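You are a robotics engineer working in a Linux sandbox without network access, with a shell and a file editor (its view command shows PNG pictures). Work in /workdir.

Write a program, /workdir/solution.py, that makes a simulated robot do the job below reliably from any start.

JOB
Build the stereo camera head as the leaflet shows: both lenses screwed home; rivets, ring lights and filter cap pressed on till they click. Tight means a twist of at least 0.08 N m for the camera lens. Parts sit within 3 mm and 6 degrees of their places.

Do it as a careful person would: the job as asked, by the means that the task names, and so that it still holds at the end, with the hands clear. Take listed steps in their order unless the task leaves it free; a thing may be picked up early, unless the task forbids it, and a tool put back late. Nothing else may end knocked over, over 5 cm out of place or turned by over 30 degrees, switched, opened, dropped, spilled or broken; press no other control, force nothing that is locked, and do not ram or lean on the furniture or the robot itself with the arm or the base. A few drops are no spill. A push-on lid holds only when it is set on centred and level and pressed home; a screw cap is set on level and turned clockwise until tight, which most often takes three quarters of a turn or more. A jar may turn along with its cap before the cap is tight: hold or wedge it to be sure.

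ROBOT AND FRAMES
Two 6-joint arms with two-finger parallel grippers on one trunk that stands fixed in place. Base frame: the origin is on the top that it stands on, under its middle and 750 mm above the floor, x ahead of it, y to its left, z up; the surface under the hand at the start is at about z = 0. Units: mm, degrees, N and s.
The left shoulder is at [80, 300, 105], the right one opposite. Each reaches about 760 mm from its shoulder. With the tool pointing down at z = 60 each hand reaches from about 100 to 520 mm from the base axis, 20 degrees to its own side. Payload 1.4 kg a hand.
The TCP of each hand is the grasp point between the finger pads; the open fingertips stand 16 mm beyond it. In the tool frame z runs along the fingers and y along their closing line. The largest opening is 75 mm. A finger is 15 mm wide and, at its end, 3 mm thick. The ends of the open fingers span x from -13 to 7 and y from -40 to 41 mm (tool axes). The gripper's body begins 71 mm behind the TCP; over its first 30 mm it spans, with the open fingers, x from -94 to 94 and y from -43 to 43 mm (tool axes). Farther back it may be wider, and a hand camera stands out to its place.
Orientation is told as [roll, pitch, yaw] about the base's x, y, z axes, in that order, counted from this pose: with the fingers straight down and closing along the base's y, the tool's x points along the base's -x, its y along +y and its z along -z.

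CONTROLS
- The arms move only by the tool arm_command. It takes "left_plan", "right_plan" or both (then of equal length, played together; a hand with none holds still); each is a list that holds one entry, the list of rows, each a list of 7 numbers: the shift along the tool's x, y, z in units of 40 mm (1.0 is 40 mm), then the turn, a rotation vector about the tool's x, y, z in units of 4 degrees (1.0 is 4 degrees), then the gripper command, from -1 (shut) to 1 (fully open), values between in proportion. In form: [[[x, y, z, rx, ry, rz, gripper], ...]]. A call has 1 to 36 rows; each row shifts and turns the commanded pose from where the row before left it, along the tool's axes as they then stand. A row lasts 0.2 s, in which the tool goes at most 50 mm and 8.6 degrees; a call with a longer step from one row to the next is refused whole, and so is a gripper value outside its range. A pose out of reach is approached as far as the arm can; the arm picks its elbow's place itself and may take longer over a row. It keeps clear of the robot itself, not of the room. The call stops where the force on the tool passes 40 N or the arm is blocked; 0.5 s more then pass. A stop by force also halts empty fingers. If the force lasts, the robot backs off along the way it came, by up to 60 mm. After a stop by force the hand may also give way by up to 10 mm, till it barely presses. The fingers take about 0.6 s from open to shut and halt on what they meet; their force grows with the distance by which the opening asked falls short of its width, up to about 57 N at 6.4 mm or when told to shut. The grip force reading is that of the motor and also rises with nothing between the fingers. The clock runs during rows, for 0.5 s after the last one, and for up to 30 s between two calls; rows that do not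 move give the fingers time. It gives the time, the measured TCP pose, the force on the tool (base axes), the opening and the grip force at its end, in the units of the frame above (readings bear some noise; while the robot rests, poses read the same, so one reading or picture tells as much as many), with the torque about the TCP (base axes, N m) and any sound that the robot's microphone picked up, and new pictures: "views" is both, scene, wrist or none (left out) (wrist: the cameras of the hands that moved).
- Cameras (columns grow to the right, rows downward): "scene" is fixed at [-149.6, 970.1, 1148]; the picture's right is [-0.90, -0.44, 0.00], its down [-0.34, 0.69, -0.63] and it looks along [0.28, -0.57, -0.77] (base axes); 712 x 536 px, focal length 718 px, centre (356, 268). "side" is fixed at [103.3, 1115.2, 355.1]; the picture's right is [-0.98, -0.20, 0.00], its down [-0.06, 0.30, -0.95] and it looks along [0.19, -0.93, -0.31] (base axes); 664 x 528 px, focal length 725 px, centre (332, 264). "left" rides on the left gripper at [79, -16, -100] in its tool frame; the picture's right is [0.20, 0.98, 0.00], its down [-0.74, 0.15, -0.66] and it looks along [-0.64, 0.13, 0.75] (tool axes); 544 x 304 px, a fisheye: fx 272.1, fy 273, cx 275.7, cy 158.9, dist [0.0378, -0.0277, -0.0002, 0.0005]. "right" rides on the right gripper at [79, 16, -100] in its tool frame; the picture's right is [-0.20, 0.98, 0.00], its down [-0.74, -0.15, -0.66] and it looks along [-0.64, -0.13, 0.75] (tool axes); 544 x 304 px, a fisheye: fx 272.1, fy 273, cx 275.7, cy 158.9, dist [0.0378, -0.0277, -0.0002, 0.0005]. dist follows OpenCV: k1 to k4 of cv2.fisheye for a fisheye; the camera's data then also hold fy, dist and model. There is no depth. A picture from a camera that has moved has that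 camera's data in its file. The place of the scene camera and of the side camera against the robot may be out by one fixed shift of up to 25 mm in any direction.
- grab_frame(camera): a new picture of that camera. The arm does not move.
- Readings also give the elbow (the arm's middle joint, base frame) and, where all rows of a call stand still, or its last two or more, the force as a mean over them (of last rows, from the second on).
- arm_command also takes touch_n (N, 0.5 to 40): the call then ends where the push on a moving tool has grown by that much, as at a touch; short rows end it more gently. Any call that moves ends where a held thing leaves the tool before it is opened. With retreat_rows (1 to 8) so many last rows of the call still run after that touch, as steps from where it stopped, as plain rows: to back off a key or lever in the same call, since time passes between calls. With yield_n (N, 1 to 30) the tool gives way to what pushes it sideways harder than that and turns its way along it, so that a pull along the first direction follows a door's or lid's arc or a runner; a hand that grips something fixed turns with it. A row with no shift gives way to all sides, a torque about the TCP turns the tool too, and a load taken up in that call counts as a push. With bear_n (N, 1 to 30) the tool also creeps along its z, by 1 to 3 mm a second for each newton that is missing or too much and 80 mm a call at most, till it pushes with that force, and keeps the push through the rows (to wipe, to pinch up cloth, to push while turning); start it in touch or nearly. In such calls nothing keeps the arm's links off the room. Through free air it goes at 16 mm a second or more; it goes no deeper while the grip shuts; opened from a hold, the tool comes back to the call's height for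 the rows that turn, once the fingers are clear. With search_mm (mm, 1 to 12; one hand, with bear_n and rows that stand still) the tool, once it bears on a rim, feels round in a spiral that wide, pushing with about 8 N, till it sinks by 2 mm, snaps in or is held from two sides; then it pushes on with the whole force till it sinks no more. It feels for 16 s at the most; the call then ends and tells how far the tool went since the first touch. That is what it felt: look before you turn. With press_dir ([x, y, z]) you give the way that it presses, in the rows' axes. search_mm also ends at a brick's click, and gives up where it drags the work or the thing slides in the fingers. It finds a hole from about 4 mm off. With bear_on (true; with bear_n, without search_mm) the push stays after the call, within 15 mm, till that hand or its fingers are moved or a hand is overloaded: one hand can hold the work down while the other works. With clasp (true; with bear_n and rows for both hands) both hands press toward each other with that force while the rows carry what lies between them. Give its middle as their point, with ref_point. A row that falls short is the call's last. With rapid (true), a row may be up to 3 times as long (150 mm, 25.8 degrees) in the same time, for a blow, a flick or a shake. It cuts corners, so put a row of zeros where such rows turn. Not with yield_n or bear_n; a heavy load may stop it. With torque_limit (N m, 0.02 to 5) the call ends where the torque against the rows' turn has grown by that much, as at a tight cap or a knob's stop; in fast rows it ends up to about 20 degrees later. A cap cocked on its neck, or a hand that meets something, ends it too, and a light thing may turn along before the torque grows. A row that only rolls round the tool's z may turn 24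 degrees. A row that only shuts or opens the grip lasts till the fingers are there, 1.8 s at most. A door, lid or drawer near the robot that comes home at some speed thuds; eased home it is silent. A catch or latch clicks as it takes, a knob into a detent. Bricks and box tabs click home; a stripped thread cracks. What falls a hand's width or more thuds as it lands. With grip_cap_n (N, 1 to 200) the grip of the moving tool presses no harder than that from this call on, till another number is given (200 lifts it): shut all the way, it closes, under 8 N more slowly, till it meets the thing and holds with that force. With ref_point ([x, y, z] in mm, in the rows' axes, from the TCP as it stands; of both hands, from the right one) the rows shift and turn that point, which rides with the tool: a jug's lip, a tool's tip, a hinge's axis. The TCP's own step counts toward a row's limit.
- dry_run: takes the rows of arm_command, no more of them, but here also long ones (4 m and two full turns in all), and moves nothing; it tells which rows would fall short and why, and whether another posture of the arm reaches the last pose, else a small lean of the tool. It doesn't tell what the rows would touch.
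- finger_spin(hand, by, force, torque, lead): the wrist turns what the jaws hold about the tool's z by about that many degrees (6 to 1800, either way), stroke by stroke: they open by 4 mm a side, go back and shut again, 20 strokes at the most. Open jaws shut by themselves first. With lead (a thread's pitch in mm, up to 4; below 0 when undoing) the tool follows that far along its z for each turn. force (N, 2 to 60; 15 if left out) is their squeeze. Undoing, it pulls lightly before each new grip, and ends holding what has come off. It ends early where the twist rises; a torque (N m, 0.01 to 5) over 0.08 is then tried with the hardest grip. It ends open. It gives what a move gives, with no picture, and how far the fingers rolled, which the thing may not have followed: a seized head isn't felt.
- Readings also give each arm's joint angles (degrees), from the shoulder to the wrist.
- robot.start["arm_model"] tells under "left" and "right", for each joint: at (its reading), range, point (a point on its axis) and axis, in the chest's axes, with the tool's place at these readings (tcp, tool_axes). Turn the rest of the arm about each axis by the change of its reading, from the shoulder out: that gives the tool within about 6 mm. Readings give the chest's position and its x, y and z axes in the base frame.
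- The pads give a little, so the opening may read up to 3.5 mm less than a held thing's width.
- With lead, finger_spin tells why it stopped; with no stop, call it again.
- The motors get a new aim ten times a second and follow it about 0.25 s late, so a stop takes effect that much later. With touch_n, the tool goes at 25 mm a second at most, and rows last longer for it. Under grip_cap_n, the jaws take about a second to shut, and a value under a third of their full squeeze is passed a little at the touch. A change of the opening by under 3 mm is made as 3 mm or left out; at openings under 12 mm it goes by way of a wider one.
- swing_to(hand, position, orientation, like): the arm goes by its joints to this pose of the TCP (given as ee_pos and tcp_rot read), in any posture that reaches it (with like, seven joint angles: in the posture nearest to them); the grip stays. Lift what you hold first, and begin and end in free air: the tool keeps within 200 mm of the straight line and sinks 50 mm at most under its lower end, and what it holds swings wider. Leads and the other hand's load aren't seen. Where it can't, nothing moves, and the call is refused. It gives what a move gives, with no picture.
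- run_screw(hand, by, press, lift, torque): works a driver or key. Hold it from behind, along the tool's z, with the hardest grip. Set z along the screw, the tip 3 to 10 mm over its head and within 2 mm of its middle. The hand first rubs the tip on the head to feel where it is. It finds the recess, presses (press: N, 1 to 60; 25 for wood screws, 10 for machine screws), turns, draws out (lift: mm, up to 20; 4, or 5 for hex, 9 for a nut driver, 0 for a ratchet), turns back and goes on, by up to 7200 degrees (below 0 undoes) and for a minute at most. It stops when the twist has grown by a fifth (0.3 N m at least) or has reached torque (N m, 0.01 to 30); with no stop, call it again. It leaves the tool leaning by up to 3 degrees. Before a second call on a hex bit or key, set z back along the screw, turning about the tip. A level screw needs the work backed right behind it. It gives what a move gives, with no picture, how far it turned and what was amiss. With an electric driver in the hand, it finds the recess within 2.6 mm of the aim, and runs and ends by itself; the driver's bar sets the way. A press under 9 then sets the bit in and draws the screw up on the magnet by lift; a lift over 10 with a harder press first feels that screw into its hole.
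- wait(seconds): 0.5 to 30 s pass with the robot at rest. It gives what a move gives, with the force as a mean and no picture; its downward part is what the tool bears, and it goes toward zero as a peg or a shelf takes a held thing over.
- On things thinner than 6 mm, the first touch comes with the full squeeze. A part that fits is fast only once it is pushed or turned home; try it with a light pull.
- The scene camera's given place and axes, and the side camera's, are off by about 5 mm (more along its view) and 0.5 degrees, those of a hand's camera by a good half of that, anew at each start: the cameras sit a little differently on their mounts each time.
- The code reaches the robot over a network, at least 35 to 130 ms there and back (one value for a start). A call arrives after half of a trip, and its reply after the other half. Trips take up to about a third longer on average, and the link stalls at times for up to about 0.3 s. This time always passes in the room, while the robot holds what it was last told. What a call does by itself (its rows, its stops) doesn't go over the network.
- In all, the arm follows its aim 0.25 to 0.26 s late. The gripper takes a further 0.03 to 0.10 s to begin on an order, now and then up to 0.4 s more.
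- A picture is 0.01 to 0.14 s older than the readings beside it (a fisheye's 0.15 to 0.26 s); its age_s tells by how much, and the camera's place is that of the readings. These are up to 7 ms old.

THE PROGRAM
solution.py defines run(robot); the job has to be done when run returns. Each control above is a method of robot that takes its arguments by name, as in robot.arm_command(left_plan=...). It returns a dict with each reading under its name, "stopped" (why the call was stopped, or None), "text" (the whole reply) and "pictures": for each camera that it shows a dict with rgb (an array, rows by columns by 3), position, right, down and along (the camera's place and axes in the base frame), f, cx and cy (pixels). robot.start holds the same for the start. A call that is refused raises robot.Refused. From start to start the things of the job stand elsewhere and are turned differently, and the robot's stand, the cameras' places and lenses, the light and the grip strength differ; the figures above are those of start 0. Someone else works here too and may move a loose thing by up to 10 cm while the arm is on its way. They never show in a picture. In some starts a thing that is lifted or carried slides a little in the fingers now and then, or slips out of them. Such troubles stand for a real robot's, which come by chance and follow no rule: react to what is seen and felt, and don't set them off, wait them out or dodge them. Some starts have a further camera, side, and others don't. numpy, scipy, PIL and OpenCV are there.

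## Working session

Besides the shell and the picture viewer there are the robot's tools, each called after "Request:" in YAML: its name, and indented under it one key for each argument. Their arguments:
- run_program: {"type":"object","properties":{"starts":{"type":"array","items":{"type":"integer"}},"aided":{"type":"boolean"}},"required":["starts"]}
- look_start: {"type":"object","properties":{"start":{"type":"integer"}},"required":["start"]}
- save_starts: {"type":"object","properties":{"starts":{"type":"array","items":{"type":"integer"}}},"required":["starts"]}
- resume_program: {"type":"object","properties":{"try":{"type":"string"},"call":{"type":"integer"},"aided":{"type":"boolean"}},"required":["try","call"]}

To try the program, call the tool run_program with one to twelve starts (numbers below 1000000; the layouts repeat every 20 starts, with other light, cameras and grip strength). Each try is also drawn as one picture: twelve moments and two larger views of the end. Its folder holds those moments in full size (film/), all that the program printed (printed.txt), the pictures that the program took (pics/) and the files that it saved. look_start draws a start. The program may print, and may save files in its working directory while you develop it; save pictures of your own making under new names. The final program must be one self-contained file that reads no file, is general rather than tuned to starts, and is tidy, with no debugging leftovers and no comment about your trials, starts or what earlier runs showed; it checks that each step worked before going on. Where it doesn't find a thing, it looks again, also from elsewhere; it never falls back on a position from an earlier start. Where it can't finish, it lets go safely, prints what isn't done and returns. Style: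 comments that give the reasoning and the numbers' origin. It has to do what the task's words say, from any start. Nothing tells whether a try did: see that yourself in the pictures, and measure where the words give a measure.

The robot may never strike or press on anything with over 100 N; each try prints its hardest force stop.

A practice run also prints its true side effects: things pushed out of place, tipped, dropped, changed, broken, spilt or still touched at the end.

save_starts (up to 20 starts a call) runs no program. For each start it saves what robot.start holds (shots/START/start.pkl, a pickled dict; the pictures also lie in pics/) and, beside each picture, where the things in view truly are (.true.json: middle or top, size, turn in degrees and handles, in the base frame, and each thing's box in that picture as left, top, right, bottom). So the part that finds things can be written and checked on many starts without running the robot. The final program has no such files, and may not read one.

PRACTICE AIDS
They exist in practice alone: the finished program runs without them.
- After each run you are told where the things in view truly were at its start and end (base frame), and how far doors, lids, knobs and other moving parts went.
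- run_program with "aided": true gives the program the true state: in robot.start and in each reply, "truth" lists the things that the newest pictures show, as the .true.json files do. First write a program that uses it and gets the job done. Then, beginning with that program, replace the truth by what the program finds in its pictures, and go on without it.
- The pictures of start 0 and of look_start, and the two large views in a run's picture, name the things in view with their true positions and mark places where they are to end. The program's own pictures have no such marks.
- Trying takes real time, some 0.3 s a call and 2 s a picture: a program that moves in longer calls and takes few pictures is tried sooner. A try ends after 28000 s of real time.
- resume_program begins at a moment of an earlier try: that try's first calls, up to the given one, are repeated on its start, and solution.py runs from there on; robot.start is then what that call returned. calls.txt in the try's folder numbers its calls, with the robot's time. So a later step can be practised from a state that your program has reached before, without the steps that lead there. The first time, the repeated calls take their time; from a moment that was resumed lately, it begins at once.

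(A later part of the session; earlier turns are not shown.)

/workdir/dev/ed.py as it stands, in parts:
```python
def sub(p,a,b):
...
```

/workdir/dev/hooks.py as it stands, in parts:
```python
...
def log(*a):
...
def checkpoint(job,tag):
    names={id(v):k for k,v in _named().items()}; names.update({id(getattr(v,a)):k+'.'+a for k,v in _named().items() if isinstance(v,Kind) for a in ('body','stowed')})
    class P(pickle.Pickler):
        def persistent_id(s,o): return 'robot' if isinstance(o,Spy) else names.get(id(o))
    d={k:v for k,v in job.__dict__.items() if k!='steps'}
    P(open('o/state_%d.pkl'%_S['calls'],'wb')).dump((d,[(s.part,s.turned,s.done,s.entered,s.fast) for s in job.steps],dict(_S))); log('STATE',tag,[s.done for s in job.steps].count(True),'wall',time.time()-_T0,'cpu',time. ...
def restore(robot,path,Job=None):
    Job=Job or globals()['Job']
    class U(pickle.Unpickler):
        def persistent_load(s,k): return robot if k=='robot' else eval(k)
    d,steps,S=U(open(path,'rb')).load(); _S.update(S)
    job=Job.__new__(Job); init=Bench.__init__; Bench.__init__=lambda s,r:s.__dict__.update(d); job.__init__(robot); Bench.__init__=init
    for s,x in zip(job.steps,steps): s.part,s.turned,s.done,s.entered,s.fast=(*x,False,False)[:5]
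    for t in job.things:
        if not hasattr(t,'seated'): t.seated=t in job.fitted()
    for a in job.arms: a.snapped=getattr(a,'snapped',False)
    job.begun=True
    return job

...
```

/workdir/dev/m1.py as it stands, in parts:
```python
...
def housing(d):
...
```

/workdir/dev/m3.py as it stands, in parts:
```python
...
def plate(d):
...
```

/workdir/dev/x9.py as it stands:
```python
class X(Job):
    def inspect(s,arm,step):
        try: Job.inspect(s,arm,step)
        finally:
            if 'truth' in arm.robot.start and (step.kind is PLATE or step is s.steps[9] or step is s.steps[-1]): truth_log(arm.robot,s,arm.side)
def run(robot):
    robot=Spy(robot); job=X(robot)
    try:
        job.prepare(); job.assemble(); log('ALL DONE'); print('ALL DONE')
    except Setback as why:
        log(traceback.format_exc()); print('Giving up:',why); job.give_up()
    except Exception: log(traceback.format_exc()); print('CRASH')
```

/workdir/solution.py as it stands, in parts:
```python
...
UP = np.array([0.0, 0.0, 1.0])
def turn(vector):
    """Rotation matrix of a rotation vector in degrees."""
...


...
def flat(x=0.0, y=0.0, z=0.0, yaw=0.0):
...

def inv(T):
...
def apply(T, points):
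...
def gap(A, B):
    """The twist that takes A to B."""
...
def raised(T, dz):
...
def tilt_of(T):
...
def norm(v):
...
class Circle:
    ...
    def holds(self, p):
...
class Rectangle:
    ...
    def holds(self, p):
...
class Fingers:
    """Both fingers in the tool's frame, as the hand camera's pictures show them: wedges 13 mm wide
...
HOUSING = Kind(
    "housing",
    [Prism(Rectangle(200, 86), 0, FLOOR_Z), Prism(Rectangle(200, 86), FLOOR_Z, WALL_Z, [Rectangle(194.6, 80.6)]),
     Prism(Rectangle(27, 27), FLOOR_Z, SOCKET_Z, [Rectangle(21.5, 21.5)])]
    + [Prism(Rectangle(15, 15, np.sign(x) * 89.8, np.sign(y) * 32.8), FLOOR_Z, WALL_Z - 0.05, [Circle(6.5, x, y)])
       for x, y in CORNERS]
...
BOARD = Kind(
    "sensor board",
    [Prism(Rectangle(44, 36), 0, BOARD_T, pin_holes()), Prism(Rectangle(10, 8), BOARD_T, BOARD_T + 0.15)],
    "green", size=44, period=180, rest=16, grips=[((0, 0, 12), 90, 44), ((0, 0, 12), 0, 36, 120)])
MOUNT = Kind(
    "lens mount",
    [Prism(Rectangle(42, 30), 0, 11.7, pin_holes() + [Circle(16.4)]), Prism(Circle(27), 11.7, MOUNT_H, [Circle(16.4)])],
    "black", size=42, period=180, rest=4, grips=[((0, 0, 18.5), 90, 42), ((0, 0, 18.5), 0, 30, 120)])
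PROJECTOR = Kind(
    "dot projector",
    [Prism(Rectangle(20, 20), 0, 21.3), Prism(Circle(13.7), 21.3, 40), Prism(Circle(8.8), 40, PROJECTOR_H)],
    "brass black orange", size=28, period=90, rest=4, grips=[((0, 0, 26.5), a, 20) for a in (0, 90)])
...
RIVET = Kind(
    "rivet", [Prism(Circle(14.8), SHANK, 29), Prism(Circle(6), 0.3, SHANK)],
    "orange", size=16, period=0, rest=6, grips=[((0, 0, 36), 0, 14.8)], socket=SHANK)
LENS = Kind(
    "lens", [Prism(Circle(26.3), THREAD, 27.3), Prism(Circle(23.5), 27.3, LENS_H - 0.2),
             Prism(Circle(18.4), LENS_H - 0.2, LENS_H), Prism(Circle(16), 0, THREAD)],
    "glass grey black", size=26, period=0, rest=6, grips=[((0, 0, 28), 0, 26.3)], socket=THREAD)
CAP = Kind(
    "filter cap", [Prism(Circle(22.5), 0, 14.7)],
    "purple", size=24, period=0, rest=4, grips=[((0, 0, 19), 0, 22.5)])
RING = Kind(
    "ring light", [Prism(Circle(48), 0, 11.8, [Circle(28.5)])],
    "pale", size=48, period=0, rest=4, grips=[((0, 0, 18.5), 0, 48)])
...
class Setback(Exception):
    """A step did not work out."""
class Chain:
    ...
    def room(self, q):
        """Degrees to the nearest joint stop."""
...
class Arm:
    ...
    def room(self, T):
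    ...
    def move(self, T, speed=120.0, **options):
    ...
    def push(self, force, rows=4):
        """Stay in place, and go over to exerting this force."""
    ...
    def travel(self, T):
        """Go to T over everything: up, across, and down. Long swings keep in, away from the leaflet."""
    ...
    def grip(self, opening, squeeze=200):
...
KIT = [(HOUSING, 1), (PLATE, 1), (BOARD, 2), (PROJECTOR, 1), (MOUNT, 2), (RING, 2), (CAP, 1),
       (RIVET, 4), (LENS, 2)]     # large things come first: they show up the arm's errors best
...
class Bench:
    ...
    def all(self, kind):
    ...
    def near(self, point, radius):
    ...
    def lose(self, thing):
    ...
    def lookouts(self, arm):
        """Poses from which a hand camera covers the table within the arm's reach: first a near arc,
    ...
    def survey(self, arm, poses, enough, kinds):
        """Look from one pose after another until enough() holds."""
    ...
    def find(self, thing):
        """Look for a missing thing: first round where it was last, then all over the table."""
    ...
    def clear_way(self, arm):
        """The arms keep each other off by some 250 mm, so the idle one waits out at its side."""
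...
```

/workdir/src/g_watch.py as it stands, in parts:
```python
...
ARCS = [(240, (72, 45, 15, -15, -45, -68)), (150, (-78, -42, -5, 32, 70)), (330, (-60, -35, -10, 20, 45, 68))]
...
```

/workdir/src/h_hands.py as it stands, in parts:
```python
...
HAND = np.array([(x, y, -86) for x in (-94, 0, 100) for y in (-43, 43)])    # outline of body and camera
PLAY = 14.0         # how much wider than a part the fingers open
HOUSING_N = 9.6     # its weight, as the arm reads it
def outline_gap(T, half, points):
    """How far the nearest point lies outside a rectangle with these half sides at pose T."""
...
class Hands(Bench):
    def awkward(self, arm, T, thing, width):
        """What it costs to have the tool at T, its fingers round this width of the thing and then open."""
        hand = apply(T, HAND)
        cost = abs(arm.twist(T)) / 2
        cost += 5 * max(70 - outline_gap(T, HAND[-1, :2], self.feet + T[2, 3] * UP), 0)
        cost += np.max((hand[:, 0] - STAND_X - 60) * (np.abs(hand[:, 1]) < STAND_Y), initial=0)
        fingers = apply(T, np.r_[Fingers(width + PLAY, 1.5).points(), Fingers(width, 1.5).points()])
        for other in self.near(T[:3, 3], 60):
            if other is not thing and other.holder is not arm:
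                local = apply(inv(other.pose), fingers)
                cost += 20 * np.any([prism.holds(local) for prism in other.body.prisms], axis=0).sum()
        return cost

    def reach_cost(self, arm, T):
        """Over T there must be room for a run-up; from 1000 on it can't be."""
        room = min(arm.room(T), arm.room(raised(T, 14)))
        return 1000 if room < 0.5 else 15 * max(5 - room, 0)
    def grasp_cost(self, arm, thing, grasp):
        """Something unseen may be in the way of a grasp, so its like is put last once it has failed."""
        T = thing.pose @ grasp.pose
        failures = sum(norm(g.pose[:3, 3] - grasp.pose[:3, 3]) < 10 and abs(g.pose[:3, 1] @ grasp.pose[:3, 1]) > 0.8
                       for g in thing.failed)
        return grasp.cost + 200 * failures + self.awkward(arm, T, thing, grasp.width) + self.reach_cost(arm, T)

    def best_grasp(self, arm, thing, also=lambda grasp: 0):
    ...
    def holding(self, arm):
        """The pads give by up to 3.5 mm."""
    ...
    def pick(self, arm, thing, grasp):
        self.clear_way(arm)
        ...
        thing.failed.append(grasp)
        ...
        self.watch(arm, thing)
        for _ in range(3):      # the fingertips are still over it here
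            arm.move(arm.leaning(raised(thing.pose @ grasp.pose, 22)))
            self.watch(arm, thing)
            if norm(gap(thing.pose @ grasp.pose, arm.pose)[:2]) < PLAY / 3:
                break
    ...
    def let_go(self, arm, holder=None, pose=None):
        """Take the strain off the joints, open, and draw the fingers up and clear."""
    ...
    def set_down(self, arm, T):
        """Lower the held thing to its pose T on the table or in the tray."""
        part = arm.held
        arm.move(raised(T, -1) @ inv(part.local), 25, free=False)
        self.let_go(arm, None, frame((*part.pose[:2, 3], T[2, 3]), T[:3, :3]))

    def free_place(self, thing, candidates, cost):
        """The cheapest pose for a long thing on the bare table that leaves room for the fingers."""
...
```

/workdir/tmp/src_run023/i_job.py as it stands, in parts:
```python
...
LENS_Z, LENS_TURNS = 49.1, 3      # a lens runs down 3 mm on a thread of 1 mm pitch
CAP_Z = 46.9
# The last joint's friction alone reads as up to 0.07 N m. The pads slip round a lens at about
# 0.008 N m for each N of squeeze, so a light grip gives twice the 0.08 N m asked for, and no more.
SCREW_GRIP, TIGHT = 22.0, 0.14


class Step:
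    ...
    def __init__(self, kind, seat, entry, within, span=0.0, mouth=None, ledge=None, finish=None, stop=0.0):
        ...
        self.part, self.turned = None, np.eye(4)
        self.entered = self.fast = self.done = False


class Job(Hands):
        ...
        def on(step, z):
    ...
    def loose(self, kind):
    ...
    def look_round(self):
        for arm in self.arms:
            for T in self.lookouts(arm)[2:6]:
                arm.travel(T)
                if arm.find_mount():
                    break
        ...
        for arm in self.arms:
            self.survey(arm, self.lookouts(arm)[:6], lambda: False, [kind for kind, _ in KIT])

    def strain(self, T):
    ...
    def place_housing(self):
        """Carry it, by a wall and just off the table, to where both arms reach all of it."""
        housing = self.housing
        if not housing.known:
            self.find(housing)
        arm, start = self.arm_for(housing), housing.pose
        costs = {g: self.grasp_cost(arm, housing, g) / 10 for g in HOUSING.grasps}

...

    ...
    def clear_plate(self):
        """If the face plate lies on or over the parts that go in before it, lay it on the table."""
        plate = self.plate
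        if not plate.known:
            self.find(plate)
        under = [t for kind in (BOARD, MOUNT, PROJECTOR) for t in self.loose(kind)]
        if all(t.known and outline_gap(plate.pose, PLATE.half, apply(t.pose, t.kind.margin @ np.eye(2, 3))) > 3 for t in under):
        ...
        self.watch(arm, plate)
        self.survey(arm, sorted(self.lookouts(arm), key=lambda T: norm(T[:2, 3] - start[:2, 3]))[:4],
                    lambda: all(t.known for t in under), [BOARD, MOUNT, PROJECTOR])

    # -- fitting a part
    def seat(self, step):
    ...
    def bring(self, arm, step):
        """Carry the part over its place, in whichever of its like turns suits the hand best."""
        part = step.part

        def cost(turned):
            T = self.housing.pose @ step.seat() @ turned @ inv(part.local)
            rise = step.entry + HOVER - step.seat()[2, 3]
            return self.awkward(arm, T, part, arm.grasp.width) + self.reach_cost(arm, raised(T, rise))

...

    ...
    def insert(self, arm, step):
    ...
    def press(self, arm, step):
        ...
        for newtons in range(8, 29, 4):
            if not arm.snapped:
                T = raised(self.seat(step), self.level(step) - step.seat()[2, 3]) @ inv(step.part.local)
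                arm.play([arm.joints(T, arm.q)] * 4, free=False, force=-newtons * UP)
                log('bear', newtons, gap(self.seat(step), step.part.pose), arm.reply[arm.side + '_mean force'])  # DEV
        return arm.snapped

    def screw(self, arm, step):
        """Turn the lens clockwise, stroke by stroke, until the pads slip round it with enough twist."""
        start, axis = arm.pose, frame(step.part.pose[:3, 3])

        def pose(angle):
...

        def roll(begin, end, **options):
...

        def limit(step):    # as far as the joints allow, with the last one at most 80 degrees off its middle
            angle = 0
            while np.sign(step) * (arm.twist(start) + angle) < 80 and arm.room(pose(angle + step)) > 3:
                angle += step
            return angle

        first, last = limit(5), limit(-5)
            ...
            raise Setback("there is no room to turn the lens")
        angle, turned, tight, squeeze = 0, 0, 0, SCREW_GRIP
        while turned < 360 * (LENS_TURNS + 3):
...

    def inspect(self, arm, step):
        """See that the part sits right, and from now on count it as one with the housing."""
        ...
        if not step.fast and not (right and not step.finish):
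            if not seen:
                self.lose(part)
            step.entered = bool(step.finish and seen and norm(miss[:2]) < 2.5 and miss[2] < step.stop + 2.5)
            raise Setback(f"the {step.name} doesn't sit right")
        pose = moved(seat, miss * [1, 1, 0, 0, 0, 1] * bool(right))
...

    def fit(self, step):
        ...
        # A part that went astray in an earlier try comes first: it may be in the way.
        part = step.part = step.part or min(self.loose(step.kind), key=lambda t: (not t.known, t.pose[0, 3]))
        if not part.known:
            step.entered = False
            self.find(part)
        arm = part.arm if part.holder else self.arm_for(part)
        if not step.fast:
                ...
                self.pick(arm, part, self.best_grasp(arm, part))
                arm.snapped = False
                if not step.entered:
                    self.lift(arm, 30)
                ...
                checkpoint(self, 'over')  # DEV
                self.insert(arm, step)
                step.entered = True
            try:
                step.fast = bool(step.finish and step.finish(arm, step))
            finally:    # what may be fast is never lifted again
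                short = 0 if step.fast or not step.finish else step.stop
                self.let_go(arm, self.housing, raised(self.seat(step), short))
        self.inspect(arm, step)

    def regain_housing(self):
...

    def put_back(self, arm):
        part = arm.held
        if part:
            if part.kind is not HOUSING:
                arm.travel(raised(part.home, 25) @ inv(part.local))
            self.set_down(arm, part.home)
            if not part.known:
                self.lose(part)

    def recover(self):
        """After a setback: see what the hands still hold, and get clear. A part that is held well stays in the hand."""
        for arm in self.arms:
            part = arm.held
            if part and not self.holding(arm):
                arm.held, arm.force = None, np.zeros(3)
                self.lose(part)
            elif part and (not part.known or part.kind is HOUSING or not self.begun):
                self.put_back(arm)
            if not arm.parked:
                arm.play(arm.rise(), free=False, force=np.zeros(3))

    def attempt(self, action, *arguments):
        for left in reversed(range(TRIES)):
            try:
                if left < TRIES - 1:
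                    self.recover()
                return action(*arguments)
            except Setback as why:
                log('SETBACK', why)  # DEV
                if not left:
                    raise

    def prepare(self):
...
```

```bash
cd /workdir && cat > tmp/e1.py <<'EOF'
exec(open('dev/ed.py').read())
sub('i_','''            for T in self.lookouts(arm)[2:6]:
''','''            for T in self.lookouts(arm, ARCS[:1])[2:]:
''')
sub('i_','''            self.survey(arm, self.lookouts(arm)[:6], lambda: False, [kind for kind, _ in KIT])
''','''            self.survey(arm, self.lookouts(arm, ARCS[:2]), self.things)
''')
sub('i_','''        housing = self.housing
        if not housing.known:
            self.find(housing)
''','''        housing = self.housing
        self.find(housing)
''')
sub('i_','''        plate = self.plate
        if not plate.known:
            self.find(plate)
''','''        plate = self.plate
        self.find(plate)
''')
sub('i_','''        self.survey(arm, sorted(self.lookouts(arm), key=lambda T: norm(T[:2, 3] - start[:2, 3]))[:4],
                    lambda: all(t.known for t in under), [BOARD, MOUNT, PROJECTOR])
''','''        self.survey(arm, sorted(self.lookouts(arm), key=lambda T: norm(T[:2, 3] - start[:2, 3]))[:4],
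                    under, lambda: all(t.known for t in under))
''')
sub('i_','''        part = step.part = step.part or min(self.loose(step.kind), key=lambda t: (not t.known, t.pose[0, 3]))
        if not part.known:
            step.entered = False
            self.find(part)
''','''        part = step.part = step.part or min(self.loose(step.kind), key=lambda t: (not t.sure, not t.known, t.pose[0, 3]))
        if not part.sure:
            self.find(part)
            step.entered &= bool(step.finish) and norm(gap(self.seat(step), part.pose)[:3]) < step.stop + 4
''')
sub('i_','''                arm.snapped = False
''','''                arm.sound = None
''')
sub('i_','''                self.insert(arm, step)
                step.entered = True
            try:
                step.fast = bool(step.finish and step.finish(arm, step))
            finally:    # what may be fast is never lifted again
                short = 0 if step.fast or not step.finish else step.stop
                self.let_go(arm, self.housing, raised(self.seat(step), short))
''','''                self.insert(arm, step)
                step.entered, step.wound = True, 0
            try:    # a part that hangs askew is taken anew for this
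                step.fast = bool(step.finish and not self.askew(arm) and step.finish(arm, step))
            finally:    # what may be fast is never lifted again
                short = 0 if step.fast or not step.finish else step.stop
                self.let_go(arm, self.housing, raised(self.seat(step), short))
                step.fast &= arm.sound != "pop"
''')
sub('i_','''        self.entered = self.fast = self.done = False
''','''        self.entered = self.fast = self.done = False
        self.wound = 0      # degrees that it has been screwed in
''')
sub('i_','''            if not seen:
                self.lose(part)
            step.entered = bool(step.finish and seen and norm(miss[:2]) < 2.5 and miss[2] < step.stop + 2.5)
''','''            if seen:
                step.entered = bool(step.finish and norm(miss[:2]) < 2.5 and miss[2] < step.stop + 2.5)
            else:
                self.lose(part)
''')
sub('i_','''            if not arm.snapped:
''','''            if arm.sound != "click":
''')
sub('i_','''        return arm.snapped
''','''        return arm.sound == "click"
''')
sub('i_','''# The last joint's friction alone reads as up to 0.07 N m. The pads slip round a lens at about
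# 0.008 N m for each N of squeeze, so a light grip gives twice the 0.08 N m asked for, and no more.
SCREW_GRIP, TIGHT = 22.0, 0.14
''','''# The pads slip round a lens at 0.008 N m or more for each N of squeeze, so a light grip gives what
# is asked and spares the thread. Tight is those 0.08 N m, and 0.07 that the last joint's friction may add.
SCREW_GRIP, TIGHT = 18.0, 0.15
''')
s=open('src/i_job.py').read()
a=s.index('        angle, turned, tight, squeeze = 0, 0, 0, SCREW_GRIP'); b=s.index('    def inspect')
s=s[:a]+'''        angle, tight, squeeze = 0, 0, SCREW_GRIP
        for stroke in range(40):
            span = min(max(360 * LENS_TURNS - 15 - step.wound, 20), first - last)
            if stroke or last > -20:
                begin = np.clip(span / 2, last + span, first)
                arm.grip(arm.grasp.width + 8)
                roll(angle, begin)
                angle = begin
            end = max(angle - span, last)
            arm.grip(0, squeeze)
            twist = roll(angle, end, force=-4 * UP)
            log('stroke', step.wound + angle - end, twist, squeeze, arm.width, arm.reply[arm.side + '_gripper_force'], arm.pose[2, 3] - start[2, 3])  # DEV
            if not self.holding(arm):
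                raise Setback("the fingers have slipped off the lens")
            step.wound, angle = step.wound + angle - end, end
            # Two strokes must agree: one reading alone may come from a joint that stuck.
            tight = tight + 1 if twist > TIGHT and step.wound >= 360 * LENS_TURNS else 0
            if tight == 2:
                return True
            if not tight and step.wound > 360 * LENS_TURNS + 20:
                squeeze = min(squeeze + 3, 33)
            arm.push(np.zeros(3), 2)
        return False

'''+s[b:]
open('src/i_job.py','w').write(s)
sub('i_','''        """Turn the lens clockwise, stroke by stroke, until the pads slip round it with enough twist."""
''','''        """Turn the lens clockwise, stroke by stroke, until the pads slip round it with enough twist.
        Slipping pads walk off it, so the strokes are short from just before the thread's end on."""
''')
sub('i_','''        def limit(step):    # as far as the joints allow, with the last one at most 80 degrees off its middle
            angle = 0
            while np.sign(step) * (arm.twist(start) + angle) < 80 and arm.room(pose(angle + step)) > 3:
                angle += step
            return angle
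''','''        def limit(by):      # as far as the joints allow, with the last one at most 80 degrees off its middle
            angle = 0
            while np.sign(by) * (arm.twist(start) + angle) < 80 and arm.room(pose(angle + by)) > 3:
                angle += by
            return angle
''')
sub('i_','''        part = step.part

        def cost(turned):
''','''        part = step.part
        self.check_slide(arm)

        def cost(turned):
''')
sub('i_','''        for _ in range(3):
            dip = (lever''','''        for _ in range(3):
            self.check_slide(arm)
            dip = (lever''')
s=open('src/i_job.py').read()
a=s.index('    def put_back(self, arm):'); b=s.index('    def recover(self):')
s=s[:a]+s[b:]
open('src/i_job.py','w').write(s)

open('src/h_hands.py','a').write('''
    def put_back(self, arm):
        """Set the held part down upright: where it came from, or on the bare table if that takes less aim."""
        part, goal = arm.held, arm.held.home

        def cost(T):
            tool = T @ inv(part.local)
            return self.awkward(arm, tool, part, arm.grasp.width) + self.reach_cost(arm, tool)

        if part.kind in (MOUNT, PROJECTOR, LENS, CAP, RING):
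            places = [flat(*arm.base + radius * turn((0, 0, bearing))[:2, 0], 0, bearing + yaw)
                      for radius in (200, 260) for bearing in range(-60, 61, 12) for yaw in range(0, 360, 45)]
            goal = self.free_place(part, places, cost)
        if part.kind is not HOUSING:
            self.clear_way(arm)
            arm.travel(raised(goal, 25) @ inv(part.local))
        self.set_down(arm, goal)
        if not part.known:
            self.lose(part)

    def askew(self, arm):
        """Whether the held part has slid so far that it would swing on at the next touch."""
        slide = arm.held.local @ arm.grasp.pose
        return norm(apply(slide, PAD) - PAD) > 6 or tilt_of(slide) > 7

    def check_slide(self, arm):
        """Such a part is set down, to be taken anew. A rivet can't stand, so it has to go in as it hangs."""
        kind = arm.held.kind
        if self.askew(arm) and kind is not RIVET:
            self.put_back(arm)
            raise Setback(f"the {kind.name} has slid in the fingers")
''')
sub('h_','''PLAY = 14.0 ''','''PAD = np.array([0.0, 0.0, 10.0])    # where the fingers hold a part
PLAY = 14.0 ''')
sub('h_','''        arm.move(raised(T, -1) @ inv(part.local), 25, free=False)''','''        arm.move(raised(T, -3) @ inv(part.local), 25, free=False)''')
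sub('h_','''                cost += 20 * np.any([prism.holds(local) for prism in other.body.prisms], axis=0).sum()
        return cost
''','''                cost += 20 * np.any([prism.holds(local) for prism in other.body.prisms], axis=0).sum()
        for other in self.near(T[:3, 3], 140):      # a hand that leans comes down on one side
            low = hand[hand[:, 2] < other.pose[2, 3] + other.kind.height + 20]
            cost += 10 * max(25 - outline_gap(other.pose, other.kind.half, low), 0) * (other.holder is not arm)
        return cost
''')
sub('h_','''        return grasp.cost + 200 * failures + self.awkward(arm, T, thing, grasp.width) + self.reach_cost(arm, T)
''','''        grounded = thing.pose[2, 3] < 10 and grasp.pose[2, 3] < Fingers.TIP - 1     # no room for the tips below it
        return (grasp.cost + 200 * failures + 2000 * grounded + self.awkward(arm, T, thing, grasp.width)
                + self.reach_cost(arm, T))
''')
sub('i_','''            for arm in self.arms:
                self.put_back(arm)
''','''            for arm in self.arms:
                if arm.held:
                    self.put_back(arm)
''')
EOF
python tmp/e1.py && sed -i 's/    for a in job.arms: a.snapped=getattr(a,.snapped.,False)//; s/(s.part,s.turned,s.done,s.entered,s.fast) for s/(s.part,s.turned,s.done,s.entered,s.fast,s.wound) for s/; s/s.part,s.turned,s.done,s.entered,s.fast=(\*x,False,False)\[:5\]/s.part,s.turned,s.done,s.entered,s.fast,s.wound=x/' dev/hooks.py && ./build.sh dev dev/x9.py && python -m pyflakes solution.py 2>/dev/null | head; grep -n 'wound' dev/hooks.py
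```

```text
37:    P(open('o/state_%d.pkl'%_S['calls'],'wb')).dump((d,[(s.part,s.turned,s.done,s.entered,s.fast,s.wound) for s in job.steps],dict(_S))); log('STATE',tag,[s.done for s in job.steps].count(True),'wall',time.time()-_T0,'cpu',time.process_time())
44:    for s,x in zip(job.steps,steps): s.part,s.turned,s.done,s.entered,s.fast,s.wound=x
```

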